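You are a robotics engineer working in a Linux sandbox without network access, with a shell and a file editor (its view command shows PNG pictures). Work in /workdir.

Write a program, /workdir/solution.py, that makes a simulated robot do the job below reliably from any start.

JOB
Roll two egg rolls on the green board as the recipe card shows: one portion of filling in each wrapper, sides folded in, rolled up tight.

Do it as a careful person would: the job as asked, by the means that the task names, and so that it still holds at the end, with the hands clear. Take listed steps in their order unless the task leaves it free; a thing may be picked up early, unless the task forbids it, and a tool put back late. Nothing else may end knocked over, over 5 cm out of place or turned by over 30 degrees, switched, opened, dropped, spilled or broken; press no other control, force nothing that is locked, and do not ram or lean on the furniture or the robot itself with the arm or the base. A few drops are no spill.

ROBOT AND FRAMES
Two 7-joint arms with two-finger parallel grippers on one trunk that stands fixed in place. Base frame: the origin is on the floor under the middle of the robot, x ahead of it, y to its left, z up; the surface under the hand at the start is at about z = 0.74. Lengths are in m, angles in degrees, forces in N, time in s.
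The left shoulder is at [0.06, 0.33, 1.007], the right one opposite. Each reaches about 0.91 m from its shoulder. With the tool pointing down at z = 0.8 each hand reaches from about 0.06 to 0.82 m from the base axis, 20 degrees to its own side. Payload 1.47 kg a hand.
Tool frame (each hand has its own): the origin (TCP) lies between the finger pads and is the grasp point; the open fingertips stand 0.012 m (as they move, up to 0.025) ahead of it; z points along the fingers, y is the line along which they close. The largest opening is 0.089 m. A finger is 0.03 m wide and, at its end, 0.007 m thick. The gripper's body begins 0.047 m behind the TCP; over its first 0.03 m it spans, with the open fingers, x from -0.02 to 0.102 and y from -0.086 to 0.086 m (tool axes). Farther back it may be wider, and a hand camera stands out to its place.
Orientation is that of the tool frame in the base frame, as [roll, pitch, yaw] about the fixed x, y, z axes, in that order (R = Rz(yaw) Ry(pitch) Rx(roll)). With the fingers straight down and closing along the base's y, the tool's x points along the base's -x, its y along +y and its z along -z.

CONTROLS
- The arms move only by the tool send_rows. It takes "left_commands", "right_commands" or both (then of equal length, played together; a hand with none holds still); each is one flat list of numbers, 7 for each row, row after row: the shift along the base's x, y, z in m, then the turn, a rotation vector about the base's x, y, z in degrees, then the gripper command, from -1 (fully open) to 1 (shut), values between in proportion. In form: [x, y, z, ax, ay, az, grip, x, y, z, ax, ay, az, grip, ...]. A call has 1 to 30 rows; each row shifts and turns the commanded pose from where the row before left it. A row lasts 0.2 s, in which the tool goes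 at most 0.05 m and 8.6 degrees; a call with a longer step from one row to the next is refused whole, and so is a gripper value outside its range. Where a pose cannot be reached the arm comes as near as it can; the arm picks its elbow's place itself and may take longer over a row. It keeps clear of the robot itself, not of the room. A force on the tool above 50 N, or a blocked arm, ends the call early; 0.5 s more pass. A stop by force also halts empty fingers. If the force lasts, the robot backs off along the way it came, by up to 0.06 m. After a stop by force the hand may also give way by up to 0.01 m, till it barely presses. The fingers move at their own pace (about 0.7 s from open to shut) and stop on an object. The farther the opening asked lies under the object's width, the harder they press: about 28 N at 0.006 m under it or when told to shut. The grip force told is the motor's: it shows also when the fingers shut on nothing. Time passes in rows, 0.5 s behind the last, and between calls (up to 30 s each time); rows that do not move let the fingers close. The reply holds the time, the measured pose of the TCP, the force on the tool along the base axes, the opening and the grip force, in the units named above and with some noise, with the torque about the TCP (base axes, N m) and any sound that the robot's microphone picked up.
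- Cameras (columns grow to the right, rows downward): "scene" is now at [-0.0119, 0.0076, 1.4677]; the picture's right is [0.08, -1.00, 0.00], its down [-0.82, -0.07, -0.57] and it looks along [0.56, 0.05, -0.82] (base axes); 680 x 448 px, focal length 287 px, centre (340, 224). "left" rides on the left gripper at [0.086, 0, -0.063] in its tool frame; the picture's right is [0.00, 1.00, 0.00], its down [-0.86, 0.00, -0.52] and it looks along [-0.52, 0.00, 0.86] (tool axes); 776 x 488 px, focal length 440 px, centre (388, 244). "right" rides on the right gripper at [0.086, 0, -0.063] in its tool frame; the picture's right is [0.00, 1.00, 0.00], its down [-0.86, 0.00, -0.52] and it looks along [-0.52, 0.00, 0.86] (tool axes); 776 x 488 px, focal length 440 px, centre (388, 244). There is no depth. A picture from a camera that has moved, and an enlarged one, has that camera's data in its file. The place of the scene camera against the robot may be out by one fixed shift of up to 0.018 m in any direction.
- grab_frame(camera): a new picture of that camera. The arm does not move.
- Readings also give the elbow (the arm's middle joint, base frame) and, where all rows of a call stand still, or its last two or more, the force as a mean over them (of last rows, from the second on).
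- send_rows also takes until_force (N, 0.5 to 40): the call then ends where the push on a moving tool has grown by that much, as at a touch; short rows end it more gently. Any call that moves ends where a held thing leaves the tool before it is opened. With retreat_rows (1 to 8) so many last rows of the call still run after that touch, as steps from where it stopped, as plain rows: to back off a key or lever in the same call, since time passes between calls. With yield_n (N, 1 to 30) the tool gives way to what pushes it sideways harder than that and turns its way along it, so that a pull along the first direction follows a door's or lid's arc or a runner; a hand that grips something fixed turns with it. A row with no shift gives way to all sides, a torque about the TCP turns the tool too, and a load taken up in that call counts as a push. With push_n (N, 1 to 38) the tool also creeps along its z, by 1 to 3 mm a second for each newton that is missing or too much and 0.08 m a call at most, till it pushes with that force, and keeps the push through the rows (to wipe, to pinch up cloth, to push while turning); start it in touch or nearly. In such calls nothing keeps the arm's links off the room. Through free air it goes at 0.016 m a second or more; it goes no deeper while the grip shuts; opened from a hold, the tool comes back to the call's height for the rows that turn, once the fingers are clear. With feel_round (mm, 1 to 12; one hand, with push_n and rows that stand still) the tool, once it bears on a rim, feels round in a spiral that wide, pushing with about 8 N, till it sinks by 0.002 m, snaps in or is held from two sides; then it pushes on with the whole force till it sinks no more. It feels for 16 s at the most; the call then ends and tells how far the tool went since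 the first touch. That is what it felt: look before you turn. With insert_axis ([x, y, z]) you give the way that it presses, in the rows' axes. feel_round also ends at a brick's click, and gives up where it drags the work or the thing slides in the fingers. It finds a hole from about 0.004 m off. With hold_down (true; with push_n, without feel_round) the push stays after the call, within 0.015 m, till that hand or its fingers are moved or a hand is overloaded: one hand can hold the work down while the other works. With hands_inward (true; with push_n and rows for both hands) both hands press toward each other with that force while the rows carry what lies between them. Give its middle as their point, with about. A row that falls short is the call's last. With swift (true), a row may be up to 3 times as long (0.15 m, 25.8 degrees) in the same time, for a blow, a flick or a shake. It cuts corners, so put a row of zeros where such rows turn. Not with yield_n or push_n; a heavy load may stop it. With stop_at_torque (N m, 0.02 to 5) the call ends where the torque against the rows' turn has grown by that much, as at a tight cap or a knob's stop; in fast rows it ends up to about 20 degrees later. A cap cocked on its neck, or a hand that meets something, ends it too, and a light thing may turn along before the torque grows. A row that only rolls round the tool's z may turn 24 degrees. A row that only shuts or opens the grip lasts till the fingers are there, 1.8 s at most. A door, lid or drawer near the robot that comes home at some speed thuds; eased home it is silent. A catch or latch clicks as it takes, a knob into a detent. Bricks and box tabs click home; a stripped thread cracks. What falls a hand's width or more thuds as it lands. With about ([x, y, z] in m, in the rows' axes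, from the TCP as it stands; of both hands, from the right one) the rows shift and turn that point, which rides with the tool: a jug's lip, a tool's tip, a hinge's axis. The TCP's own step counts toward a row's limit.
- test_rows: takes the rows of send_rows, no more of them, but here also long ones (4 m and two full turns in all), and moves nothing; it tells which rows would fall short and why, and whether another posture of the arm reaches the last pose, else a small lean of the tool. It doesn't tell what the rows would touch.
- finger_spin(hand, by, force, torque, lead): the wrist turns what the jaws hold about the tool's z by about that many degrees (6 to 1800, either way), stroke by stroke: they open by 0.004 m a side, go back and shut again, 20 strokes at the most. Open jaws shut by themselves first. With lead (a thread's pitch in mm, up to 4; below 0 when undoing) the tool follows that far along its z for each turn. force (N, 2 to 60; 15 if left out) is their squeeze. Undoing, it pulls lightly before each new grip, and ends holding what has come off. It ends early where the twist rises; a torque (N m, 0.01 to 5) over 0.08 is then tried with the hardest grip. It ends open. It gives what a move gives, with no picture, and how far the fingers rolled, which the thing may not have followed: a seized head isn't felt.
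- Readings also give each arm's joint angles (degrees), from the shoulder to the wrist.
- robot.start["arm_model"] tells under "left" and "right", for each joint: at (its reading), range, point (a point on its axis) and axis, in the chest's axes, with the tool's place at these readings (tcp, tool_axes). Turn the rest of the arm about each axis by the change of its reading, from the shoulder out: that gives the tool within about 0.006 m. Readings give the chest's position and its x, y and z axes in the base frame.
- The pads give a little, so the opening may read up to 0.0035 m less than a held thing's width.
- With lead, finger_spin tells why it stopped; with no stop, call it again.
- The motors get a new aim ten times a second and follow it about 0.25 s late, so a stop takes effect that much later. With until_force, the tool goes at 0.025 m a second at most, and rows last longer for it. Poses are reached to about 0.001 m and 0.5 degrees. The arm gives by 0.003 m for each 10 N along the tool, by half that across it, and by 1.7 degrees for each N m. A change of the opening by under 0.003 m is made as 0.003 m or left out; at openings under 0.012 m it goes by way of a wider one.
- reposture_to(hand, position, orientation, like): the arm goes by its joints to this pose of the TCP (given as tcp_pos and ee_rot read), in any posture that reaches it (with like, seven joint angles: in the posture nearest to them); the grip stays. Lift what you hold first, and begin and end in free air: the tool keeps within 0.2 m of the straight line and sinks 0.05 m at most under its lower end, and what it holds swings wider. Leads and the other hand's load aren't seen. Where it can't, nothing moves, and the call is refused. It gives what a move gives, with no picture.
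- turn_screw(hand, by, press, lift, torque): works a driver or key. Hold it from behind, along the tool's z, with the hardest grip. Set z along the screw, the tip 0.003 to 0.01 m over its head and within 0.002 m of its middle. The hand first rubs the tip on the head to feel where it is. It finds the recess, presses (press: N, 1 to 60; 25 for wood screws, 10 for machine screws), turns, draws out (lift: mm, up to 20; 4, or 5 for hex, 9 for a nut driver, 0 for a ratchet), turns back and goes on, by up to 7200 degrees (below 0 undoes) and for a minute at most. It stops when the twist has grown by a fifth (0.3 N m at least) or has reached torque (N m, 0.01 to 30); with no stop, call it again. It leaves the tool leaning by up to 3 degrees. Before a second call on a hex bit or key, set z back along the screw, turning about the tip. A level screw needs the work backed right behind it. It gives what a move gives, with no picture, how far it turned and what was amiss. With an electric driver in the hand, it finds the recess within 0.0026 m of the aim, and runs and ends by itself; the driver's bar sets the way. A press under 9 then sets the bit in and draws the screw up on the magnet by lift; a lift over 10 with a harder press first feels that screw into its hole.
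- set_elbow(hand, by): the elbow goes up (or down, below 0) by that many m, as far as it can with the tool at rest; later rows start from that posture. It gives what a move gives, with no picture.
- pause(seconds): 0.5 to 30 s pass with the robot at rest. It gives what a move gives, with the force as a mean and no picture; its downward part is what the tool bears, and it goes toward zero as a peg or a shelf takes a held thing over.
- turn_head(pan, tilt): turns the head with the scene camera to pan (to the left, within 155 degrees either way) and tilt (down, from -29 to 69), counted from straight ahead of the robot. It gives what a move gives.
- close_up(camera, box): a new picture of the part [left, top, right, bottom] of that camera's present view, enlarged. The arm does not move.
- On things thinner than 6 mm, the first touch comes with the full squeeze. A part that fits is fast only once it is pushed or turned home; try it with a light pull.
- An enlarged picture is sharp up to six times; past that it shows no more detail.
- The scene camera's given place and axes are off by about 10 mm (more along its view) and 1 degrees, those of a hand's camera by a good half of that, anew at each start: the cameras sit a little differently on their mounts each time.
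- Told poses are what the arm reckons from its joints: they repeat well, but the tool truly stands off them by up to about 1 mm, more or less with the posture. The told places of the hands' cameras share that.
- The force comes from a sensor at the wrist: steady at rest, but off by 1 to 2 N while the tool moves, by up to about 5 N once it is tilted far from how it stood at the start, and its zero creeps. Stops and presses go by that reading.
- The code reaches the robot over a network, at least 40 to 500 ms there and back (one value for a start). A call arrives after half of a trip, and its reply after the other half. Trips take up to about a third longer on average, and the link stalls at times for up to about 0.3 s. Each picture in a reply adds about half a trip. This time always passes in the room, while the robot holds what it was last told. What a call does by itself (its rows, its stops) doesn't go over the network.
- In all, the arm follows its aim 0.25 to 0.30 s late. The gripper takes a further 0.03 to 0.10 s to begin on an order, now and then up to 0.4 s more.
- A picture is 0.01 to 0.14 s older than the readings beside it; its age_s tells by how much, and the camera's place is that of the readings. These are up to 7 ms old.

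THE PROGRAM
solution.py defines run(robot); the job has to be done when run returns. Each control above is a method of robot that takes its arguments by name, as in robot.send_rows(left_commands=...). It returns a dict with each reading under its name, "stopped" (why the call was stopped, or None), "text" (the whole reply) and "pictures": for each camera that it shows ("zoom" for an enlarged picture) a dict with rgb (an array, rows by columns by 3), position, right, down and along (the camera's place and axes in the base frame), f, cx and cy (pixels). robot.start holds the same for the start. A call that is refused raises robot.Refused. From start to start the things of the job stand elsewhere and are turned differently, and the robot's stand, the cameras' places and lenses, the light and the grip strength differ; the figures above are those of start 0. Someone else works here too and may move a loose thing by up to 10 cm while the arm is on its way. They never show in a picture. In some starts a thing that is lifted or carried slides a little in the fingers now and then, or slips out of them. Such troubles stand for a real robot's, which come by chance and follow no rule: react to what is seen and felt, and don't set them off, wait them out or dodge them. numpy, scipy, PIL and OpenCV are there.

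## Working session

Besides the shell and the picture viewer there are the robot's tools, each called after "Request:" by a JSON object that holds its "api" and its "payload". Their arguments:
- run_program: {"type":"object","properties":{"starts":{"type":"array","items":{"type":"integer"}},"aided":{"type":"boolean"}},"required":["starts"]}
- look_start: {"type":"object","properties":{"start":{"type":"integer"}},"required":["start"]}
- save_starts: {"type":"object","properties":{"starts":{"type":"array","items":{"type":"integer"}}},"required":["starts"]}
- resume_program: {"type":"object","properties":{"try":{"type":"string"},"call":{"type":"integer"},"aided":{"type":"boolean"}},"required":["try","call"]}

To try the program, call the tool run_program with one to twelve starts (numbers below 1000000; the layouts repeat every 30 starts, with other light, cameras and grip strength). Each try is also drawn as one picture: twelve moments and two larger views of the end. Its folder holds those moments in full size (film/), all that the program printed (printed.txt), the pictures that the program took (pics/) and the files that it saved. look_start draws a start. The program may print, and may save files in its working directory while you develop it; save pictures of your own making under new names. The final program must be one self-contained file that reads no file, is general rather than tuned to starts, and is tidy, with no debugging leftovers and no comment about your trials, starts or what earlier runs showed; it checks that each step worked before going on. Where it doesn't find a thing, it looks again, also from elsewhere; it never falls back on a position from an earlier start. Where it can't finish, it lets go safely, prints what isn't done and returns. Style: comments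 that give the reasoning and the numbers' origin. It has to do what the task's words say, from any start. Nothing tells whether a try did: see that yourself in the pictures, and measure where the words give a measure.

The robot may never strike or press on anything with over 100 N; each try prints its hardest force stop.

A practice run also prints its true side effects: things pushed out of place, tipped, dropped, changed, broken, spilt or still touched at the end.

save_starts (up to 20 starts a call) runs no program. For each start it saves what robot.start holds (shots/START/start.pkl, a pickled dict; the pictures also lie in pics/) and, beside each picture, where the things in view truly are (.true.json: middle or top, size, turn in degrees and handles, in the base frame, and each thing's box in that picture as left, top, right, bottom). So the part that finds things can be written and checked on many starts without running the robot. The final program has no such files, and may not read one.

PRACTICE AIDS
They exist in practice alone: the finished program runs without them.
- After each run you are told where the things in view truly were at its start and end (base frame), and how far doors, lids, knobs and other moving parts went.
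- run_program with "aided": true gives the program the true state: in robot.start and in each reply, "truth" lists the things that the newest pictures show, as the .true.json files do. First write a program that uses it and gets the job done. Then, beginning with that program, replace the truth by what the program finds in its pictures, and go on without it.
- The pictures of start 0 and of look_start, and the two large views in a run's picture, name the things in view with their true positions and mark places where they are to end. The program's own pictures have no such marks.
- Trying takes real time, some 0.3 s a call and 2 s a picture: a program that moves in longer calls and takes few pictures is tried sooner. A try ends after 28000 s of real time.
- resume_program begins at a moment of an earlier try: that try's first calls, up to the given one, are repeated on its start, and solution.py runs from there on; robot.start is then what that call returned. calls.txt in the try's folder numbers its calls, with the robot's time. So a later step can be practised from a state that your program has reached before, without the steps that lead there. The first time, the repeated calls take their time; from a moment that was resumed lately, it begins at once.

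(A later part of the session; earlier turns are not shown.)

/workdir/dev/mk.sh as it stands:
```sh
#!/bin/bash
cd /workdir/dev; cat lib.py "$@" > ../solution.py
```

```bash
cd /workdir/dev2; ls; wc -l main.py; cat v.sh; cat x_r.py; cat mk.sh
```

```text
an.py
crop.py
devlayer.py
ed.py
ends.py
k1.py
k2.py
k3.py
main.py
main_v1.py
main_v2.py
mk.sh
side.py
t1.py
t2.py
t3.py
t4.py
undef.py
v.sh
x_a.py
x_b.py
x_grip.py
x_k.py
x_r.py
x_t.py
890 main.py
#!/bin/bash
cd /workdir/dev2; (cat main.py devlayer.py; echo "VARIANT=dict($1)"; cat ${2:-x_r.py}) > ../solution.py
def run(robot):
    r = robot.pause(seconds=0.5); r['arm_model'] = {'left': {'point': [[0.06, 0.33, 0]]}, 'right': {'point': [[0.06, -0.33, 0]]}}
    spy = Spy(robot); spy.start = r
    c = DevCook(spy); c.z = 0.7523
    hand = min(c.hands, key=lambda h: abs(h.pos[1])); hand.flat = True; hand.angles = np.zeros(3)
    spy.grab_frame(camera=hand.side)
    def get():
        ts = [t for t in spy.truth if 'pork' in t['name']]; t = min(ts, key=lambda t: np.linalg.norm(np.array(t['centre']) - hand.pos))
        w = c.near('wrapper', np.array(t['centre'])); return t, w
    t, w = get(); cc = np.array(t['centre']); far = np.array(w['own_corners'])[2:].mean(0)
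    yaw = nearest_turn(t['yaw'] + 90, 0, 180); core = Frame(np.r_[cc[:2], c.z], yaw); c.board = core
    eye = hand.pos.copy()
    V = dict(lead=0.002, advance=0.05, noses=(10, 10), force=12, opening=0.065, pace=0.0011, part=8); V.update(VARIANT)
    rows = []
    def note(what, **k):
        if what == 'free': c.free = hand.read('contact_force')
        if what == 'stroke':
            F = hand.read('contact_force') - c.free; spy.grab_frame(camera=hand.side)
            try:
                t, w = get(); cu = core.local(np.array(t['centre']))[0]; fu = core.local(np.array(w['own_corners'])[2:].mean(0))[0]
                rows.append('%d:t%s,fc%d,F%d' % (-100 * (F @ core.u) / max(F[2], 1), t['tilt'], 1000 * (fu - cu), F[2]))
            except Exception: rows.append('%d:?' % (-100 * (F @ core.u) / max(F[2], 1)))
    c.note = note
    c.stroke(hand, core, 0.048, **V)
    print(VARIANT, ' '.join(rows))
#!/bin/bash
cd /workdir/dev2; cat main.py devlayer.py "$@" > ../solution.py; python3 -m pyflakes main.py 2>/dev/null; python3 -c "import ast;ast.parse(open('/workdir/solution.py').read())"
```

```bash
cd /workdir/dev2; sed -n 1,520p main.py
```

```text
"""Roll two egg rolls on the green board."""
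import itertools

import cv2
import numpy as np
from scipy.optimize import least_squares
from scipy.spatial.transform import Rotation

UP = np.array([0.0, 0.0, 1.0])

TABLE_Z = 0.74
BOARD_HALF = np.array([0.14, 0.265])
BOARD_THICK = 0.012
SHEET = 0.215
SHEET_THICK = 0.002
SHEET_PITCH = 0.25
FILLING = np.array([0.095, 0.029, 0.023])
FRONT_GAP = 0.034
ROLL_RADIUS = 0.019

WIDEST = 0.0888
FINGER_HALF = 0.015
CAMERA_IN_TOOL = np.array([0.086, 0.0, -0.063])
REACH = 0.68
WRIST_BEHIND = 0.24
PARKED_POSTURE = [0, -45, -30, 140, -20, 80, -20]
FLAT_POSTURE = [67, 10, 5, 145, -95, 70, 150]


class GiveUp(Exception):
    """A step failed and there is no safe way to go on with it."""


# ---------------------------------------------------------------- geometry

def attitude(angles):
    """Tool orientation for (yaw, pitch, roll); all zero is fingers down, camera ahead."""
    return Rotation.from_euler('ZYX', angles, degrees=True).as_matrix() @ np.diag([1.0, -1.0, -1.0])


def tip_ahead(opening):
    """How far the fingertips stand ahead of the TCP: they swing on links 0.055 m long."""
    sideways = 0.0355 - (WIDEST - opening) / 2
    return np.sqrt(0.055 ** 2 - sideways ** 2) - 0.030


def tcp_for(point, angles, opening, offset=0.0):
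    """TCP that puts the middle of the fingertips (or a point offset along tool x) at point."""
    return point - attitude(angles) @ [offset, 0.0, tip_ahead(opening)]


def nearest_turn(angle, to, period):
    return to + (angle - to + period / 2) % period - period / 2


class Frame:
    """A place and a heading: u runs the way of rolling, v to its left."""

    def __init__(self, origin, yaw):
        self.origin, self.yaw = np.array(origin, float), float(yaw)
        self.u = np.array([np.cos(np.radians(yaw)), np.sin(np.radians(yaw)), 0.0])
        self.v = np.cross(UP, self.u)

    def at(self, u=0.0, v=0.0, z=0.0):
        return self.origin + np.multiply.outer(u, self.u) + np.multiply.outer(v, self.v) + z * UP

    def local(self, points):
        return (points - self.origin) @ np.stack([self.u, self.v], 1)

    def moved(self, u=0.0, v=0.0, turn=0.0, z=0.0):
        return Frame(self.at(u, v, z), self.yaw + turn)


# ---------------------------------------------------------------- seeing

class View:
    """A picture with its camera; mount is the camera's shift and turn off its told pose."""

    def __init__(self, picture, mount=np.zeros(6)):
        self.picture = picture
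        told = np.array([picture['right'], picture['down'], picture['along']]).T
        self.eye = np.array(picture['position']) + told @ mount[:3]
        self.axes = told @ Rotation.from_rotvec(mount[3:]).as_matrix()
        self.focal, self.centre = picture['f'], np.array([picture['cx'], picture['cy']]) - 0.5

    def pixels(self, points):
        local = (points - self.eye) @ self.axes
        return self.centre + self.focal * local[..., :2] / np.maximum(local[..., 2:], 1e-3)

    def ground(self, pixels, z):
        rays = np.c_[(pixels - self.centre) / self.focal, np.ones(len(pixels))] @ self.axes.T
        return self.eye + rays * (z - self.eye[2]) / rays[:, 2:]


class Plan:
    """A view redrawn from above on the level of a frame, in cells of 1 mm."""

    def __init__(self, view, frame, half):
        self.view, self.frame, self.half = view, frame, np.array(half)
        u, v = np.meshgrid(*[np.arange(-h, h, 0.001) for h in half], indexing='ij')
        pixels = view.pixels(frame.at(u, v)).astype(np.float32)
        rgb = cv2.remap(np.array(view.picture['rgb'], np.float32), pixels, None, cv2.INTER_LINEAR)
        red, green, blue = np.log(cv2.GaussianBlur(rgb, (0, 0), 0.8) + 4).transpose(2, 0, 1)
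        # Colour ratios hold in light and shade. ln(R/G) is -0.5 on the board, 0.1 on a wrapper.
        self.board = (red - green < -0.2) & (green - blue > -0.15)
        # The fingers are nearly black, as is all outside the picture.
        self.lit = green > np.log(48)
        # Pink: red over green, less the yellowness that wrapper and wood have too.
        self.pink = red - green - 0.6 * (green - blue)

    def metres(self, cells):
        return np.asarray(cells) * 0.001 - self.half

    def rectangle(self, mask):
        """Frame (u along the short side, heading ahead) and sides of the least box round mask."""
        corners = self.metres(cv2.boxPoints(cv2.minAreaRect(np.argwhere(mask).astype(np.float32))))
        sides = sorted([corners[1] - corners[0], corners[2] - corners[1]], key=np.linalg.norm)
        turn = nearest_turn(np.degrees(np.arctan2(sides[0][1], sides[0][0])), 0, 180)
        return self.frame.moved(*corners.mean(0), turn), np.linalg.norm(sides, axis=1)

    def dough(self):
        """Mask of the piece of wrapper, flat or folded, that lies nearest the plan's middle."""
        inside = cv2.fillConvexPoly(np.zeros(self.board.shape, np.uint8), hull(self.board), 1) > 0
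        pieces = blobs(morph(inside & self.lit & ~self.board, cv2.MORPH_OPEN, 5), 3000)
        middle = self.half * 1000
        return min(pieces, key=lambda m: np.linalg.norm(np.argwhere(m).mean(0) - middle), default=None)

    def pink_mask(self):
        """Cells that are pinker than what lies around them (a filling: by 0.1 to 0.3)."""
        smooth = cv2.GaussianBlur(np.where(self.lit, np.maximum(self.pink, -0.05), 0), (0, 0), 1.5)
        levels = np.clip((smooth + 0.1) * 500, 0, 255).astype(np.uint8)
        excess = (levels.astype(float) - cv2.medianBlur(levels, 91)) / 500
        return morph((excess > 0.07) & self.lit, cv2.MORPH_CLOSE, 11), excess

    def fillings(self):
        """Frames of all fillings in view, v along their length."""
        mask, excess = self.pink_mask()
        found = []
        for blob in blobs(morph(mask, cv2.MORPH_OPEN, 5), 1000):
            frame, (width, length) = self.rectangle(blob)
            if 0.018 < width < 0.045 and 0.075 < length < 0.115 and np.percentile(excess[blob], 85) > 0.12:
                found.append(frame)
        return found


def morph(mask, operation, size):
    disc = cv2.getStructuringElement(cv2.MORPH_ELLIPSE, (size, size))
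    return cv2.morphologyEx(mask.astype(np.uint8), operation, disc) > 0


def blobs(mask, least):
    """The connected parts of mask that have at least so many cells, largest first."""
    _, labels, stats, _ = cv2.connectedComponentsWithStats(mask.astype(np.uint8))
    areas = stats[1:, cv2.CC_STAT_AREA]
    return [labels == i + 1 for i in np.argsort(-areas) if areas[i] >= least]


def hull(mask):
    parts = blobs(mask, 400)
    cells = np.argwhere(np.any(parts, axis=0))[:, ::-1] if parts else np.zeros((1, 2))
    return cv2.convexHull(cells.astype(np.int32))


def sheet_outline(view, guess):
    """First fit of a flat wrapper near guess, and the pixels where it borders on the board."""
    plan = Plan(view, guess.moved(z=SHEET_THICK / 2), (0.2, 0.2))
    sheet = plan.dough()
    if sheet is None or not 0.8 < sheet.sum() * 1e-6 / SHEET ** 2 < 1.15:
        return None
    frame, _ = plan.rectangle(sheet)
    border = (sheet & morph(plan.board, cv2.MORPH_DILATE, 3)) | (plan.board & morph(sheet, cv2.MORPH_DILATE, 3))
    pixels = view.pixels(plan.frame.at(*plan.metres(np.argwhere(border)[::4]).T))
    return Frame(frame.at(z=-SHEET_THICK / 2), nearest_turn(frame.yaw, guess.yaw, 90)), pixels


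def fit_square(pictures, outlines, start, mount, free_mount):
    """Fit the wrapper's square to its outline in some pictures, and the camera's mount if free.

    Returns the frame, the mount and the typical miss in m.
    """
    spread = np.array([0.005] * 3 + [0.01] * 3)   # a hand camera sits off by 5 mm and 0.5 degrees

    def unpack(x):
        return start.moved(x[0], x[1], 100 * x[2]), x[3:] if free_mount else mount

    def misses(x):
        frame, camera = unpack(x)
        points = [View(picture, camera).ground(pixels, frame.origin[2] + SHEET_THICK / 2)
                  for picture, pixels in zip(pictures, outlines)]
        return np.abs(frame.local(np.vstack(points))).max(1) - SHEET / 2

    def costs(x):
        # Neighbouring pixels err alike, so all together count as 60 readings good to 1 mm. Far
        # misses count less.
        off = misses(x) / 0.001
        return np.r_[off / (1 + off ** 2) ** 0.25 * np.sqrt(60 / len(off)), unpack(x)[1] / spread]

    best = least_squares(costs, np.zeros(9 if free_mount else 3), x_scale=0.01).x
    return (*unpack(best), np.percentile(np.abs(misses(best)), 75))


def slope(x, y):
    """Median slope over all pairs, which ears and notches in an outline do not sway."""
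    i, j = np.triu_indices(len(x), 1)
    return np.median((y[j] - y[i]) / (x[j] - x[i]))


class Packet:
    """A folded or part-rolled wrapper as seen from above.

    frame: at the middle of its near end, heading along it. length: from there to the far edge.
    sides: v of its right and left outline beside the filling.
    """

    def __init__(self, view, guess, length):
        self.frame = None
        for _ in range(3):
            # The outline that counts is that of the roll, at about the filling's middle height.
            plan = Plan(view, guess.moved(u=length / 2, z=0.015), (0.2, 0.16))
            mask = plan.dough()
            if mask is None:
                return
            u, v = plan.metres(np.argwhere(mask)).T
            near = np.percentile(u, 0.5)
            head = v[u < near + 0.05]
            middle = (head.min() + head.max()) / 2
            columns = np.flatnonzero(np.abs(plan.metres(np.c_[np.zeros(mask.shape[1]), np.arange(mask.shape[1])])[:, 1] - middle) < 0.035)[::2]
            columns = columns[mask[:, columns].any(0)]
            if len(columns) < 20:
                return
            first = mask[:, columns].argmax(0)
            last = len(mask) - 1 - mask[::-1, columns].argmax(0)
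            rows = np.arange(int(np.median(first)) + 10, int(np.median(last)) - 10, 2)
            turn = -slope(columns, first)
            if len(rows) > 80:
                centres = np.array([np.flatnonzero(mask[row]).mean() for row in rows])
                turn = slope(rows, centres)
            near, far = plan.metres(np.c_[[np.median(first), np.median(last)], [0, 0]])[:, 0]
            # The far edge lies on the board, so it is sighted down to that level.
            edge = view.ground(view.pixels(plan.frame.at(far, middle))[None], guess.origin[2] + 0.004)[0]
            guess = plan.frame.moved(near, middle, np.degrees(np.arctan(turn)), z=-0.015)
            length = guess.local(edge)[0]
        self.frame, self.length = guess, length
        self.width = head.max() - head.min()
        self.tail_off = np.mean(v[u > far - 0.02]) - middle
        pink, _ = plan.pink_mask()
        spots = blobs(pink & mask, 100)
        self.pink = self.frame.local(plan.frame.at(*plan.metres(np.argwhere(spots[0])).T)) if spots else None


# ---------------------------------------------------------------- moving

class Hand:
    """One arm with its camera."""

    def __init__(self, robot, side):
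        self.robot, self.side, self.reading = robot, side, robot.start
        self.sign = 1 if side == 'left' else -1
        self.shoulder = np.array(robot.start['chest position']) + robot.start['arm_model'][side]['point'][0]
        # The last joint is at mid range at yaw 0, which the left hand nears from below and the
        # right from above.
        self.angles = np.array([nearest_turn(self.read('ee_rot')[2], -180 * self.sign, 360), 0.0, 0.0])
        self.opening = WIDEST
        self.mount = None
        self.parked = self.flat = False

    def read(self, name):
        return np.array(self.reading[f'{self.side}_{name}'])

    @property
    def pos(self):
        return self.read('tcp_pos')

    @property
    def rot(self):
        return Rotation.from_euler('xyz', self.read('ee_rot'), degrees=True).as_matrix()

    @property
    def tip(self):
        return self.pos + self.rot[:, 2] * tip_ahead(self.read('width'))

    def reaches(self, point):
        return 0.2 < np.linalg.norm((point - self.shoulder)[:2]) < REACH

    def send(self, steps, **options):
        """Play steps (shift, turn, opening); returns why they were stopped, or None."""
        self.parked = False
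        rows = [[*shift, *turn, np.clip(1 - 2 * opening / WIDEST, -1, 1)] for shift, turn, opening in steps]
        self.opening = steps[-1][2]
        for first in range(0, len(rows), 30):
            commands = np.ravel(rows[first:first + 30]).tolist()
            self.reading = self.robot.send_rows(**{f'{self.side}_commands': commands}, **options)
            if self.reading['stopped']:
                return self.reading['stopped']
        return None

    def steps_through(self, poses, start=None):
        """Steps through poses (TCP, angles, opening), from start or else the present pose."""
        steps = []
        pos, rot = (self.pos, self.rot) if start is None else (start[0], attitude(start[1]))
        for target, angles, opening in poses:
            turn = Rotation.from_matrix(attitude(angles) @ rot.T).as_rotvec(degrees=True)
            steps.append((target - pos, turn, opening))
            pos, rot = target, attitude(angles)
        return steps

    def follow(self, route, holding=False):
        """Go along the legs (TCP, angles, opening, metres a row) that route() gives.

        A stop asks route() anew. With holding, returns False where the held thing gets lost.
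        """
        for _ in range(5):
            turned = Rotation.from_matrix(self.rot @ attitude((0, 0, 0))).as_euler('ZYX', degrees=True)
            turned[0] = nearest_turn(turned[0], self.angles[0], 360)
            self.angles = turned
            poses = [(self.pos, turned, self.opening)]
            for *end, step in route():
                start = poses[-1]
                count = int(max(np.linalg.norm(end[0] - start[0]) / step, np.linalg.norm(end[1] - start[1]) / 7.5,
                                abs(end[2] - start[2]) / 0.015)) + 1
                # Each leg begins with a row at rest, which keeps the lagging arm from cutting corners.
                poses += [tuple(a + (b - a) * t for a, b in zip(start, end))
                          for t in np.linspace(0, 1, count + 1)[len(poses) == 1:]]
            stopped = self.send(self.steps_through(poses[1:]))
            target, angles, _ = poses[-1]
            self.angles = min((pose[1] for pose in poses), key=self.turn_to)
            # Coming off something soft also reads as the loss of a held thing.
            if stopped and 'left the tool' not in stopped:
                raise GiveUp(f'the {self.side} arm met something: {stopped}')
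            if stopped and holding:
                return False
            if not stopped and np.linalg.norm(target - self.pos) < 0.004 and self.turn_to(angles) < 3:
                self.angles = angles
                return True
        raise GiveUp(f'the {self.side} arm does not reach {np.round(target, 3)}')

    def turn_to(self, angles):
        return np.degrees(Rotation.from_matrix(attitude(angles) @ self.rot.T).magnitude())

    def move(self, target=None, angles=None, opening=None, step=0.04, holding=False):
        """Go straight to a pose; what is left out stays as it is."""
        leg = (self.pos if target is None else target, np.array(self.angles if angles is None else angles, float),
               self.opening if opening is None else opening, step)
        return self.follow(lambda: [leg], holding)

    def grip(self, *openings):
        """Stand still and go through these openings, one a row."""
        self.send([(np.zeros(3), np.zeros(3), opening) for opening in openings])

    def touch(self, depth, force):
        """Sink by depth at the most, till the push grows by force; tells whether it did."""
        count = int(np.ceil(depth / 0.002))
        stopped = self.send([(-UP * depth / count, np.zeros(3), self.opening)] * count, until_force=force)
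        return stopped is not None

    def press(self, force, shift=np.zeros(3), turn=0.0, rows=3, opening=None):
        """Shift and turn (about the vertical) in so many rows while pushing straight down."""
        openings = np.linspace(self.opening, self.opening if opening is None else opening, rows + 1)[1:]
        self.push_through([(shift / rows, UP * turn / rows, width) for width in openings], force)
        self.angles = self.angles + [turn, 0, 0]

    def push_through(self, steps, force):
        while steps:
            stopped = self.send(steps[:30], push_n=float(force), insert_axis=[0, 0, -1])
            if stopped and 'left the tool' not in stopped:
                raise GiveUp(f'the {self.side} arm met something: {stopped}')
            steps = steps[int(stopped.split('row ')[1].split()[0]) if stopped else 30:]

    def travel(self, target, angles, opening=WIDEST, safe_z=0.85):
        """Up, across and down, so that the fingers clear all that lies on the table."""
        angles = np.array(angles, float)
        if (angles[1] < -45) != self.flat:
            self.change_posture()

        def route():
            legs = []
            if np.linalg.norm((target - self.pos)[:2]) > 0.004 or self.turn_to(angles) > 3:
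                if self.pos[2] < safe_z - 0.005:
                    legs.append((np.r_[self.pos[:2], safe_z], self.angles, self.opening, 0.03))
                legs.append((np.r_[target[:2], max(target[2], safe_z)], angles, opening, 0.04))
            return legs + [(target, angles, opening, 0.02)]

        self.follow(route)

    def change_posture(self):
        """Go from fingers down to fingers ahead or back, in the free room in front of the robot."""
        porch, ahead = np.array([0.35, 0.0, TABLE_Z + 0.21]), np.array([0.0, -72.0, 0.0])
        self.travel(porch, ahead if self.flat else (0, 0, 0), safe_z=TABLE_Z + 0.15)
        if self.flat:
            self.move(porch, (0, 0, 0))
        else:
            # Left to itself the arm would hang its wrist into the table or swing its elbow back
            # into the camera's mast. This posture has both on top, and rows keep them there.
            if not self.reposture(porch, ahead, FLAT_POSTURE):
                self.move(porch, ahead)
        self.flat = not self.flat

    def reposture(self, target, angles, joints):
        """Go by the joints to a pose, in the posture nearest to joints; tells whether it could."""
        orientation = Rotation.from_matrix(attitude(angles)).as_euler('xyz', degrees=True)
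        try:
            self.reading = self.robot.reposture_to(hand=self.side, position=target.tolist(),
                                                   orientation=orientation.tolist(), like=joints)
        except self.robot.Refused:
            return False
        self.angles = np.array(angles, float)
        return True

    def park(self):
        if not self.parked:
            place = np.array([0.27, 0.53 * self.sign, TABLE_Z + 0.28])
            try:
                self.travel(place, (0, 0, 0), safe_z=TABLE_Z + 0.17)
            except GiveUp:
                if not self.reposture(place, (0, 0, 0), PARKED_POSTURE):
                    raise
            self.parked, self.flat = True, False

    def look(self, eye=None, angles=None):
        """A view from here, or with the camera at eye."""
        if eye is not None:
            self.travel(eye - attitude(angles) @ CAMERA_IN_TOOL, angles)
        picture = self.robot.grab_frame(camera=self.side)['pictures'][self.side]
        return View(picture, np.zeros(6) if self.mount is None else self.mount)


# ---------------------------------------------------------------- the job

class Cook:
    def __init__(self, robot):
        self.robot = robot
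        self.hands = [Hand(robot, 'left'), Hand(robot, 'right')]
        self.board = None
        self.sheets = []
        self.z = TABLE_Z + BOARD_THICK
        self.felt = False
        self.leads = []
        self.searches = itertools.cycle([(self.overview, 0), (self.survey, -0.02), (self.survey, 0.1),
                                         (self.overview, 1), (self.overview, 2), (self.overview, 3)])
        self.placed = {}
        self.taken = -0.07

    def use(self, hand):
        for other in self.hands:
            if other is not hand:
                other.park()
        return hand

    def nearest_hand(self, point):
        return min(self.hands, key=lambda hand: np.linalg.norm(point - hand.shoulder))

    def overview(self, aim):
        """Plan of the table from the head, turned one of four ways (0: as it stands)."""
        for hand in self.hands:
            hand.park()
        if aim:
            self.robot.turn_head(pan=(0, -25, 25)[aim - 1], tilt=52)
        view = View(self.robot.grab_frame(camera='scene')['pictures']['scene'])
        return Plan(view, Frame([0.52, 0.05, self.z], 0), (0.42, 0.65))

    def survey(self, ahead):
        """Plan, from the right hand, of the table beyond the board's right end, where the dish is."""
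        spot = self.board.moved(ahead, -0.4)
        return Plan(self.look_flat(self.use(self.hands[1]), spot), spot, (0.25, 0.3))

    def find_board(self):
        for plan in map(self.overview, range(4)):
            for green in blobs(plan.board, 20000)[:1]:
                board, size = plan.rectangle(green)
                inside = cv2.fillConvexPoly(np.zeros(green.shape, np.uint8), hull(green), 1) > 0
                sheets = blobs(morph(inside & ~green, cv2.MORPH_OPEN, 15), 30000)
                if np.abs(size - 2 * BOARD_HALF).max() < 0.04 and len(sheets) == 2:
                    frames = [plan.rectangle(sheet)[0] for sheet in sheets]
                    frames = [Frame(f.origin, nearest_turn(f.yaw, board.yaw, 90)) for f in frames]
                    self.board = board
                    self.sheets = sorted(frames, key=lambda f: board.local(f.origin)[1])
                    self.leads = self.free_fillings(plan, board.origin)
                    return
        raise GiveUp('the green board with two wrappers is not in sight')

    def feel_level(self, hand, frame):
        angles = (frame.yaw, 0, 0)
        hand.travel(tcp_for(frame.at(u=-0.05, z=0.03), angles, 0.04), angles, 0.04)
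        if not hand.touch(0.05, 2):
            raise GiveUp('no board under the wrapper')
        self.z = hand.tip[2] - SHEET_THICK
        for place in [self.board] + self.sheets:
            place.origin[2] = self.z
        self.felt = True

    def look_flat(self, hand, frame, yaw=None):
        yaw = frame.yaw if yaw is None else yaw
        return hand.look(Frame(frame.origin, yaw).at(u=0.06, z=0.3), (yaw, -15, 0))

    def calibrate(self, hand, index):
        """Find how the hand's camera sits, from three views of one wrapper."""
        self.use(hand)
        if not self.felt:
            self.feel_level(hand, self.sheets[index])
        for _ in range(3):
            guess = self.sheets[index]
            way = guess.origin - hand.shoulder
            bearing = np.degrees(np.arctan2(way[1], way[0]))
            views = [self.look_flat(hand, guess, bearing + turn) for turn in (-75, 0, 75)]
            found = [sheet_outline(view, guess) for view in views]
            if all(found):
                frame, mount, miss = fit_square([view.picture for view in views], [f[1] for f in found],
                                                found[1][0], None, True)
                if miss < 0.0012:
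                    hand.mount = mount
                    self.note('calibrated', hand=hand, frame=frame, miss=miss)
                    self.sheets[index] = frame
                    return
            self.find_board()
        raise GiveUp(f'the {hand.side} camera does not make out a wrapper')

    def measure_sheet(self, hand, index):
        """Look at a flat wrapper; returns the view."""
        self.use(hand)
        for _ in range(3):
```

```bash
cd /workdir/dev2; sed -n 520,890p main.py
```

```text
        for _ in range(3):
            view = self.look_flat(hand, self.sheets[index])
            found = sheet_outline(view, self.sheets[index])
            if found:
                frame, _, miss = fit_square([view.picture], [found[1]], found[0], hand.mount, False)
                if miss < 0.002:
                    self.sheets[index] = frame
                    self.note('sheet', frame=frame, miss=miss)
                    return view
            self.find_board()
        raise GiveUp('a wrapper does not lie flat and in sight')

    def note(self, what, **things):
        pass

    # -- step 1

    def filling_level(self, point):
        """Height of what a filling lies on: a wrapper, or the dish's floor, 5 mm over the table."""
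        on_board = (np.abs(self.board.local(point)) < BOARD_HALF).all()
        return self.z + SHEET_THICK if on_board else self.z - BOARD_THICK + 0.005

    def free_fillings(self, plan, near):
        """The fillings in a plan that are not yet in place and are in reach, the nearest first."""
        found = [f for f in plan.fillings()
                 if all(np.linalg.norm((f.origin - other.origin)[:2]) > 0.05 for other in self.placed.values())
                 and any(hand.reaches(f.origin) for hand in self.hands)]
        return sorted(found, key=lambda f: np.linalg.norm(f.origin - near))

    def next_lead(self):
        """A place where a filling was seen. With none left, the head and the right hand search in turn."""
        for _ in range(7):
            if self.leads:
                return self.leads.pop(0)
            search, where = next(self.searches)
            self.leads = self.free_fillings(search(where), self.board.origin)
        raise GiveUp('no filling in sight')

    def grip_angles(self, hand, frame):
        return (nearest_turn(frame.yaw + 90, -60 * hand.sign, 180), 0, 0)

    def pick(self, hand, filling, shallow):
        self.use(hand)
        for _ in range(3):
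            level = self.filling_level(filling.origin)
            above = np.r_[filling.origin[:2], level + 0.11]
            hand.travel(above, self.grip_angles(hand, filling))
            middle = Frame(np.r_[above[:2], level + FILLING[2] / 2], filling.yaw)
            found = self.free_fillings(Plan(hand.look(), middle, (0.16, 0.16)), middle.origin)
            if not found or not hand.reaches(found[0].origin):
                return False
            filling = found[0]
            self.note('filling', frame=filling)
            if np.linalg.norm(filling.origin - middle.origin) < 0.03:
                break
        else:
            return False
        angles = self.grip_angles(hand, filling)
        hand.move(tcp_for(filling.at(z=0.025), angles, 0.048), angles, 0.048)
        if hand.touch(hand.tip[2] - level - (0.0095 if shallow else 0.004), 1.5):
            if hand.tip[2] > level + 0.012:
                return False
            hand.move(hand.pos + 0.002 * UP)
        # The jaws press 10 N harder for each mm, and a filling is soft. So they close by 0.7 mm
        # a time till they feel it, each time from 6 mm wider, as they make no step under 3 mm.
        hand.grip(0.037)
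        for opening in np.arange(0.0274, 0.02, -0.0007):
            hand.grip(opening + 0.0062, opening + 0.0031, opening)
            if hand.read('grasp_force') > 0.7:
                self.note('grip', hand=hand)
                return True
        hand.grip(0.045)
        return False

    def carry(self, hand, filling, goal, shallow):
        """Take the filling to goal; tells whether it arrived in the fingers."""
        arrived = False
        if self.pick(hand, filling, shallow):
            over_floor = hand.tip[2] - self.filling_level(hand.tip)
            angles = np.array(self.grip_angles(hand, goal))
            down = tcp_for(goal.at(z=SHEET_THICK + over_floor + 0.0005), angles, hand.opening)
            high = down[2] + 0.032
            arrived = hand.follow(lambda: [(np.r_[hand.pos[:2], high], hand.angles, hand.opening, 0.015),
                                           (np.r_[down[:2], high], angles, hand.opening, 0.025),
                                           (down, angles, hand.opening, 0.008)], holding=True)
            hand.grip(0.032, 0.038, 0.045)
        hand.move(hand.pos + 0.06 * UP, step=0.02)
        return arrived

    def fill(self, index):
        """See to it that one filling lies across the wrapper near its front; returns the last view."""
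        self.placed.pop(index, None)
        for attempt in range(12):
            viewer = self.nearest_hand(self.sheets[index].origin)
            view = self.measure_sheet(viewer, index)
            sheet = self.sheets[index]
            goal = sheet.moved(u=self.front_gap(index) - SHEET / 2)
            plan = Plan(view, sheet.moved(z=SHEET_THICK + FILLING[2] / 2), (0.2, 0.2))
            lying = [f for f in self.free_fillings(plan, goal.origin)
                     if np.abs(sheet.local(f.origin)).max() < SHEET / 2 + 0.02]
            if lying:
                filling = lying[0]
                off, skew = goal.local(filling.origin), nearest_turn(filling.yaw - goal.yaw, 0, 180)
                self.note('placed', frame=filling, off=off, skew=skew)
                if abs(off[0]) < 0.003 and abs(off[1]) < 0.004 and abs(skew) < 3:
                    self.placed[index] = filling
                    return view
            else:
                filling = self.next_lead()
            able = sorted((hand for hand in self.hands if hand.reaches(filling.origin)),
                          key=lambda hand: (not hand.reaches(goal.origin), hand is not viewer))
            hand, shallow = able[0], not lying and attempt % 3 == 2
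            if not hand.reaches(goal.origin):
                # Only the other hand reaches the wrapper: set the filling down where both do.
                if self.placed:
                    break
                relay = goal.moved(v=hand.sign * SHEET_PITCH)
                if not self.carry(hand, filling, relay, shallow):
                    continue
                hand, filling, shallow = viewer, relay, False
            self.carry(hand, filling, goal, shallow)
        raise GiveUp('the filling would not stay in its place')

    def front_gap(self, index):
        return FRONT_GAP

    # -- step 2

    def pinch_and_fold(self, hand, edge, side):
        """Fold in the side (1 left, -1 right) whose edge is at the frame's origin."""
        out = side * edge.v
        inside, opening, tilt = 0.022, 0.034, 2
        angles = np.array([edge.yaw, 0, -side * tilt])
        hand.travel(tcp_for(edge.at(v=side * (opening / 2 - inside), z=0.008), angles, opening), angles, opening)
        hand.touch(0.012, 2)
        hand.press(4, rows=2)
        hand.press(4, -out * (opening - 0.008) / 2, rows=4, opening=0.008)
        hand.press(4, rows=1, opening=0.0)
        self.note('pinch', hand=hand)
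        if hand.read('width') > 0.0015:
            start = hand.tip
            across = SHEET / 2 - 0.016 + (start - edge.origin) @ out
            arc = []
            for k in np.arange(1, 11) / 10:
                sweep = 0.8 * np.pi * k
                tip = start - out * across * (1 - np.cos(sweep)) / (1 - np.cos(0.8 * np.pi)) + UP * 0.035 * np.sin(sweep)
                leaning = angles + [0, 0, side * 25 * k]
                arc.append((tcp_for(tip, leaning, 0.01), leaning, 0.0))
            hand.send(hand.steps_through(arc))
            hand.angles = arc[-1][1]
        hand.grip(0.016, 0.016)
        hand.move(hand.pos - 0.04 * hand.rot[:, 2], step=0.014)

    def open_edge(self, view, sheet, side):
        """Frame of the wrapper as its side's edge now lies, or None if that side is folded."""
        plan = Plan(view, sheet.moved(z=SHEET_THICK), (0.2, 0.2))
        mask = plan.dough()
        if mask is None:
            raise GiveUp('the wrapper is out of sight')
        u, v = plan.metres(np.argwhere(mask)).T
        stations = np.arange(-0.07, 0.071, 0.01)
        edge = np.array([side * np.max(side * v[np.abs(u - a) < 0.003], initial=0) for a in stations])
        self.note('edge', side=side, edge=edge[::2].round(3))
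        if np.median(side * edge) < 0.085:
            return None
        turn = slope(stations, edge)
        strip = side * (v - np.median(edge)) > -0.03
        ahead = (u[strip].min() + u[strip].max()) / 2
        return sheet.moved(ahead, np.median(edge) - side * SHEET / 2, np.degrees(np.arctan(turn)))

    def fold_sides(self, index):
        view = self.fill(index)
        sheet = self.sheets[index]
        hand = self.nearest_hand(sheet.origin)
        along = sheet.local(self.placed[index].origin)[0]
        for side in (-1, 1):
            for attempt in range(4):
                found = self.open_edge(view, sheet, side)
                if found is None:
                    break
                if attempt == 3:
                    raise GiveUp('a side would not stay folded in')
                sheet = found
                self.pinch_and_fold(hand, sheet.moved(along + 0.04, side * SHEET / 2), side)
                view = self.look_flat(hand, sheet)
        packet = self.packet_in(view, sheet.moved(u=-SHEET / 2), SHEET)
        # The flaps stand up over the filling and blur the near end; the far edge is sharp.
        packet.frame, packet.length = packet.frame.moved(u=packet.length - SHEET), SHEET
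        for u in (0.185, 0.143, 0.1):
            self.press_tail(hand, packet.frame.moved(u, packet.tail_off * u / SHEET), 0.085, 8)
        return packet

    def press_tail(self, hand, spot, opening, force):
        """Set both fingertips on the flat part of a packet. Leaning the hand adds to its reach."""
        excess = np.linalg.norm((spot.origin - hand.shoulder)[:2]) - REACH
        angles = (spot.yaw, -np.clip(excess / 0.003, 0, 30), 0)
        hand.travel(tcp_for(spot.at(z=0.018), angles, opening), angles, opening, safe_z=self.z + 0.085)
        hand.touch(0.02, 2.5)
        hand.press(force)

    def packet_in(self, view, guess, length):
        packet = Packet(view, guess, length)
        if packet.frame is None:
            raise GiveUp('the wrapper is out of sight')
        self.note('packet', packet=packet)
        if packet.length > SHEET + 0.03 or abs(packet.frame.yaw - self.board.yaw) > 40:
            raise GiveUp('the wrapper is out of shape')
        self.taken = self.board.local(packet.frame.at(np.array([0, packet.length])))[:, 1].max()
        return packet

    # -- steps 3 and 4

    def look_packet(self, hand, packet):
        """Measure the packet from over its near end, again if it is not where it was thought to be."""
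        for _ in range(4):
            guess = packet.frame
            view = hand.look(guess.at(u=0.015, z=0.25), (guess.yaw, -50, 0))
            packet = self.packet_in(view, guess, packet.length)
            u, v = guess.local(packet.frame.origin)
            if -0.018 < u < 0.05 and abs(v) < 0.03:
                return packet
        raise GiveUp('the wrapper is out of sight')

    def drag(self, packet, goal):
        """Slide the packet by its tail till its frame is goal."""
        frame = packet.frame
        hold = min(0.1, packet.length - 0.012)
        hand = self.use(self.nearest_hand((frame.at(hold) + goal.at(hold)) / 2))
        self.press_tail(hand, frame.moved(u=hold), 0.07, 3)
        shift, turn = goal.at(hold) - frame.at(hold), goal.yaw - frame.yaw
        hand.press(3, shift, turn, rows=int(max(np.linalg.norm(shift) / 0.006, abs(turn) / 1.5)) + 1)
        hand.move(hand.pos + 0.03 * UP, step=0.008)
        packet.frame = goal

    def strain(self, hand, frame, length):
        """By how far the wrist would leave its free room in rolling a packet up from frame."""
        wrist = frame.at(np.linspace(0, length + 0.05, 4) - WRIST_BEHIND)
        own, other = [np.linalg.norm((wrist - h.shoulder)[:, :2], axis=1) for h in self.hands[::hand.sign]]
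        return max(0.28 - own.min(), own.max() - 0.6, 0.22 - other.min(), 0)

    def lane(self, packet, room):
        """The hand to roll with, and the nearest place between room (board v) where it can."""
        frame, length = packet.frame, packet.length
        far = min(self.board.local(frame.at(length))[0], 0.08)
        best = (np.inf,)
        for v, turn in itertools.product(np.linspace(*room, 15), range(-16, 17, 2)):
            end = self.board.moved(far, v, turn)
            goal = end.moved(u=-length)
            if room[0] - 0.005 < self.board.local(goal.origin)[1] < room[1] + 0.005:
                way = np.linalg.norm(goal.origin - frame.origin) + np.linalg.norm(end.origin - frame.at(length))
                for hand in self.hands:
                    best = min(best, (way + 20 * self.strain(hand, goal, length), hand, goal), key=lambda b: b[0])
        return best[1:]

    def stroke(self, hand, core, top, lead, advance, noses, force, opening=0.065, pace=0.0011, part=8):
        """Roll the packet, whose middle is at core, on by advance under the fingers' sides.

        Returns how far it was rolled, and how far it may have slid on the board meanwhile.
        """
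        def pose(rolled):
            nose = np.radians(np.interp(rolled, [0, advance], noses))
            angles = np.array([core.yaw, np.degrees(nose) - 90, 0])
            turned = np.arcsin(lead / ROLL_RADIUS) + rolled / ROLL_RADIUS
            contact = min(turned, nose)
            unwound = ROLL_RADIUS * (turned - contact)
            tip = core.at(rolled + ROLL_RADIUS * np.sin(contact) + unwound * np.cos(nose), 0,
                          top + ROLL_RADIUS * (np.cos(contact) - 1) - unwound * np.sin(nose))
            return tcp_for(tip, angles, opening, -FINGER_HALF), angles, opening

        poses = [pose(rolled) for rolled in np.linspace(0, advance, int(advance / pace) + 2)]
        steps = hand.steps_through(poses[1:], poses[0])
        angles = poses[0][1]
        hand.travel(tcp_for(core.at(lead, 0, 0.068), angles, WIDEST, -FINGER_HALF), angles, safe_z=self.z + 0.085)
        hand.grip(WIDEST, WIDEST, WIDEST)
        free = hand.read('contact_force')
        self.note('free', hand=hand)

        def height():
            return (hand.tip - FINGER_HALF * hand.rot[:, 0])[2] - self.z

        hand.move(poses[0][0], opening=opening, step=0.006)
        hand.touch(height() - 0.016, 2.5)
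        if height() > 0.02:
            hand.press(force + free[2], rows=4)
        done = sliding = slid = 0
        while done < len(steps):
            push = hand.read('contact_force') - free
            self.note('stroke', hand=hand, frame=core, height=height())
            sliding = sliding + 1 if -push @ core.u > 0.37 * max(push[2], 3) else 0
            slid += 0.006 * sliding
            if height() < (0.01 if done else 0.02) or sliding == 2:
                self.note('abort', done=done, sliding=sliding)
                break
            hand.push_through(steps[done:done + part], force + free[2])
            done += part
        else:
            self.note('stroke', hand=hand, frame=core, height=height())
        hand.angles = poses[min(done, len(steps))][1]
        hand.move(hand.pos + 0.016 * UP, step=0.002)
        return advance * min(done / len(steps), 1), slid

    def line_up(self, packet, room):
        """Slide the packet to where a hand can roll it; returns that hand and the packet."""
        hand, goal = self.lane(packet, room)
        self.note('lane', hand=hand, frame=goal, length=packet.length)
        if self.strain(hand, goal, packet.length) > 0.06:
            raise GiveUp('there is no room on the board where a hand can roll it')
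        self.drag(packet, goal)
        return hand, self.look_packet(self.use(hand), packet)

    def roll_up(self, packet, room):
        hand, packet = self.line_up(packet, room)
        bias, seam = 0.0, packet.length
        for _ in range(9):
            far = self.board.local(packet.frame.at(packet.length))[0]
            if seam > 0.07 and (far > 0.115 or self.strain(hand, packet.frame, packet.length) > 0.07):
                hand, packet = self.line_up(packet, room)
                seam = packet.length
            edge = packet.frame.at(seam)
            rolled, slid = self.next_stroke(hand, packet, seam, bias)
            packet.frame, packet.length = packet.frame.moved(u=rolled / 2), packet.length - rolled / 2
            packet = self.look_packet(hand, packet)
            before, seam = seam, packet.frame.local(edge)[0] + slid
            if packet.length > 0.072 or seam > packet.length - 0.012:
                seam = packet.length
            self.note('seam', seam=round(seam, 3))
            if seam < packet.length / 2 + 0.01:
                return
            if before - seam > 0.025:
                bias = 0.0
            else:
                # Fingers set too far back shove the roll at once; too far ahead, they lose it later.
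                bias = np.clip(bias + (0.007 if rolled < 0.03 else -0.004), -0.006, 0.014)
        raise GiveUp('the roll would not close')

    def next_stroke(self, hand, packet, seam, bias):
        if packet.pink is not None and len(packet.pink) > 200:
            core = np.percentile(packet.pink[:, 0], 95) - 0.011
            return self.stroke(hand, packet.frame.moved(u=core + bias), 0.036, -0.003, 0.066, (4, 14), 12)
        core = 0.026
        return self.stroke(hand, packet.frame.moved(u=core + bias), 0.048, 0.002, min(0.076, seam - core + 0.004), (14, 14), 12)

    def work(self):
        self.find_board()
        self.calibrate(self.hands[0], 1)
        self.calibrate(self.hands[1], 0)
        self.board = Frame((self.sheets[0].origin + self.sheets[1].origin) / 2, self.sheets[0].yaw)
        self.fill(1)
        room = (-0.185, np.clip(-0.045 - self.board.origin[1], -0.175, -0.12))
        for index in (0, 1):
            try:
                self.roll_up(self.fold_sides(index), room)
            except GiveUp as trouble:
                print(f'Not done: the {("right", "left")[index]} roll: {trouble}')
            room = (self.taken + 0.165, 0.185)

    def clear(self):
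        for hand in self.hands:
            try:
                hand.park()
            except GiveUp as trouble:
                print(f'Not done: moving clear: {trouble}')


def run(robot):
    cook = Cook(robot)
    try:
        cook.work()
    except GiveUp as trouble:
        print(f'Not done: {trouble}')
    cook.clear()
```

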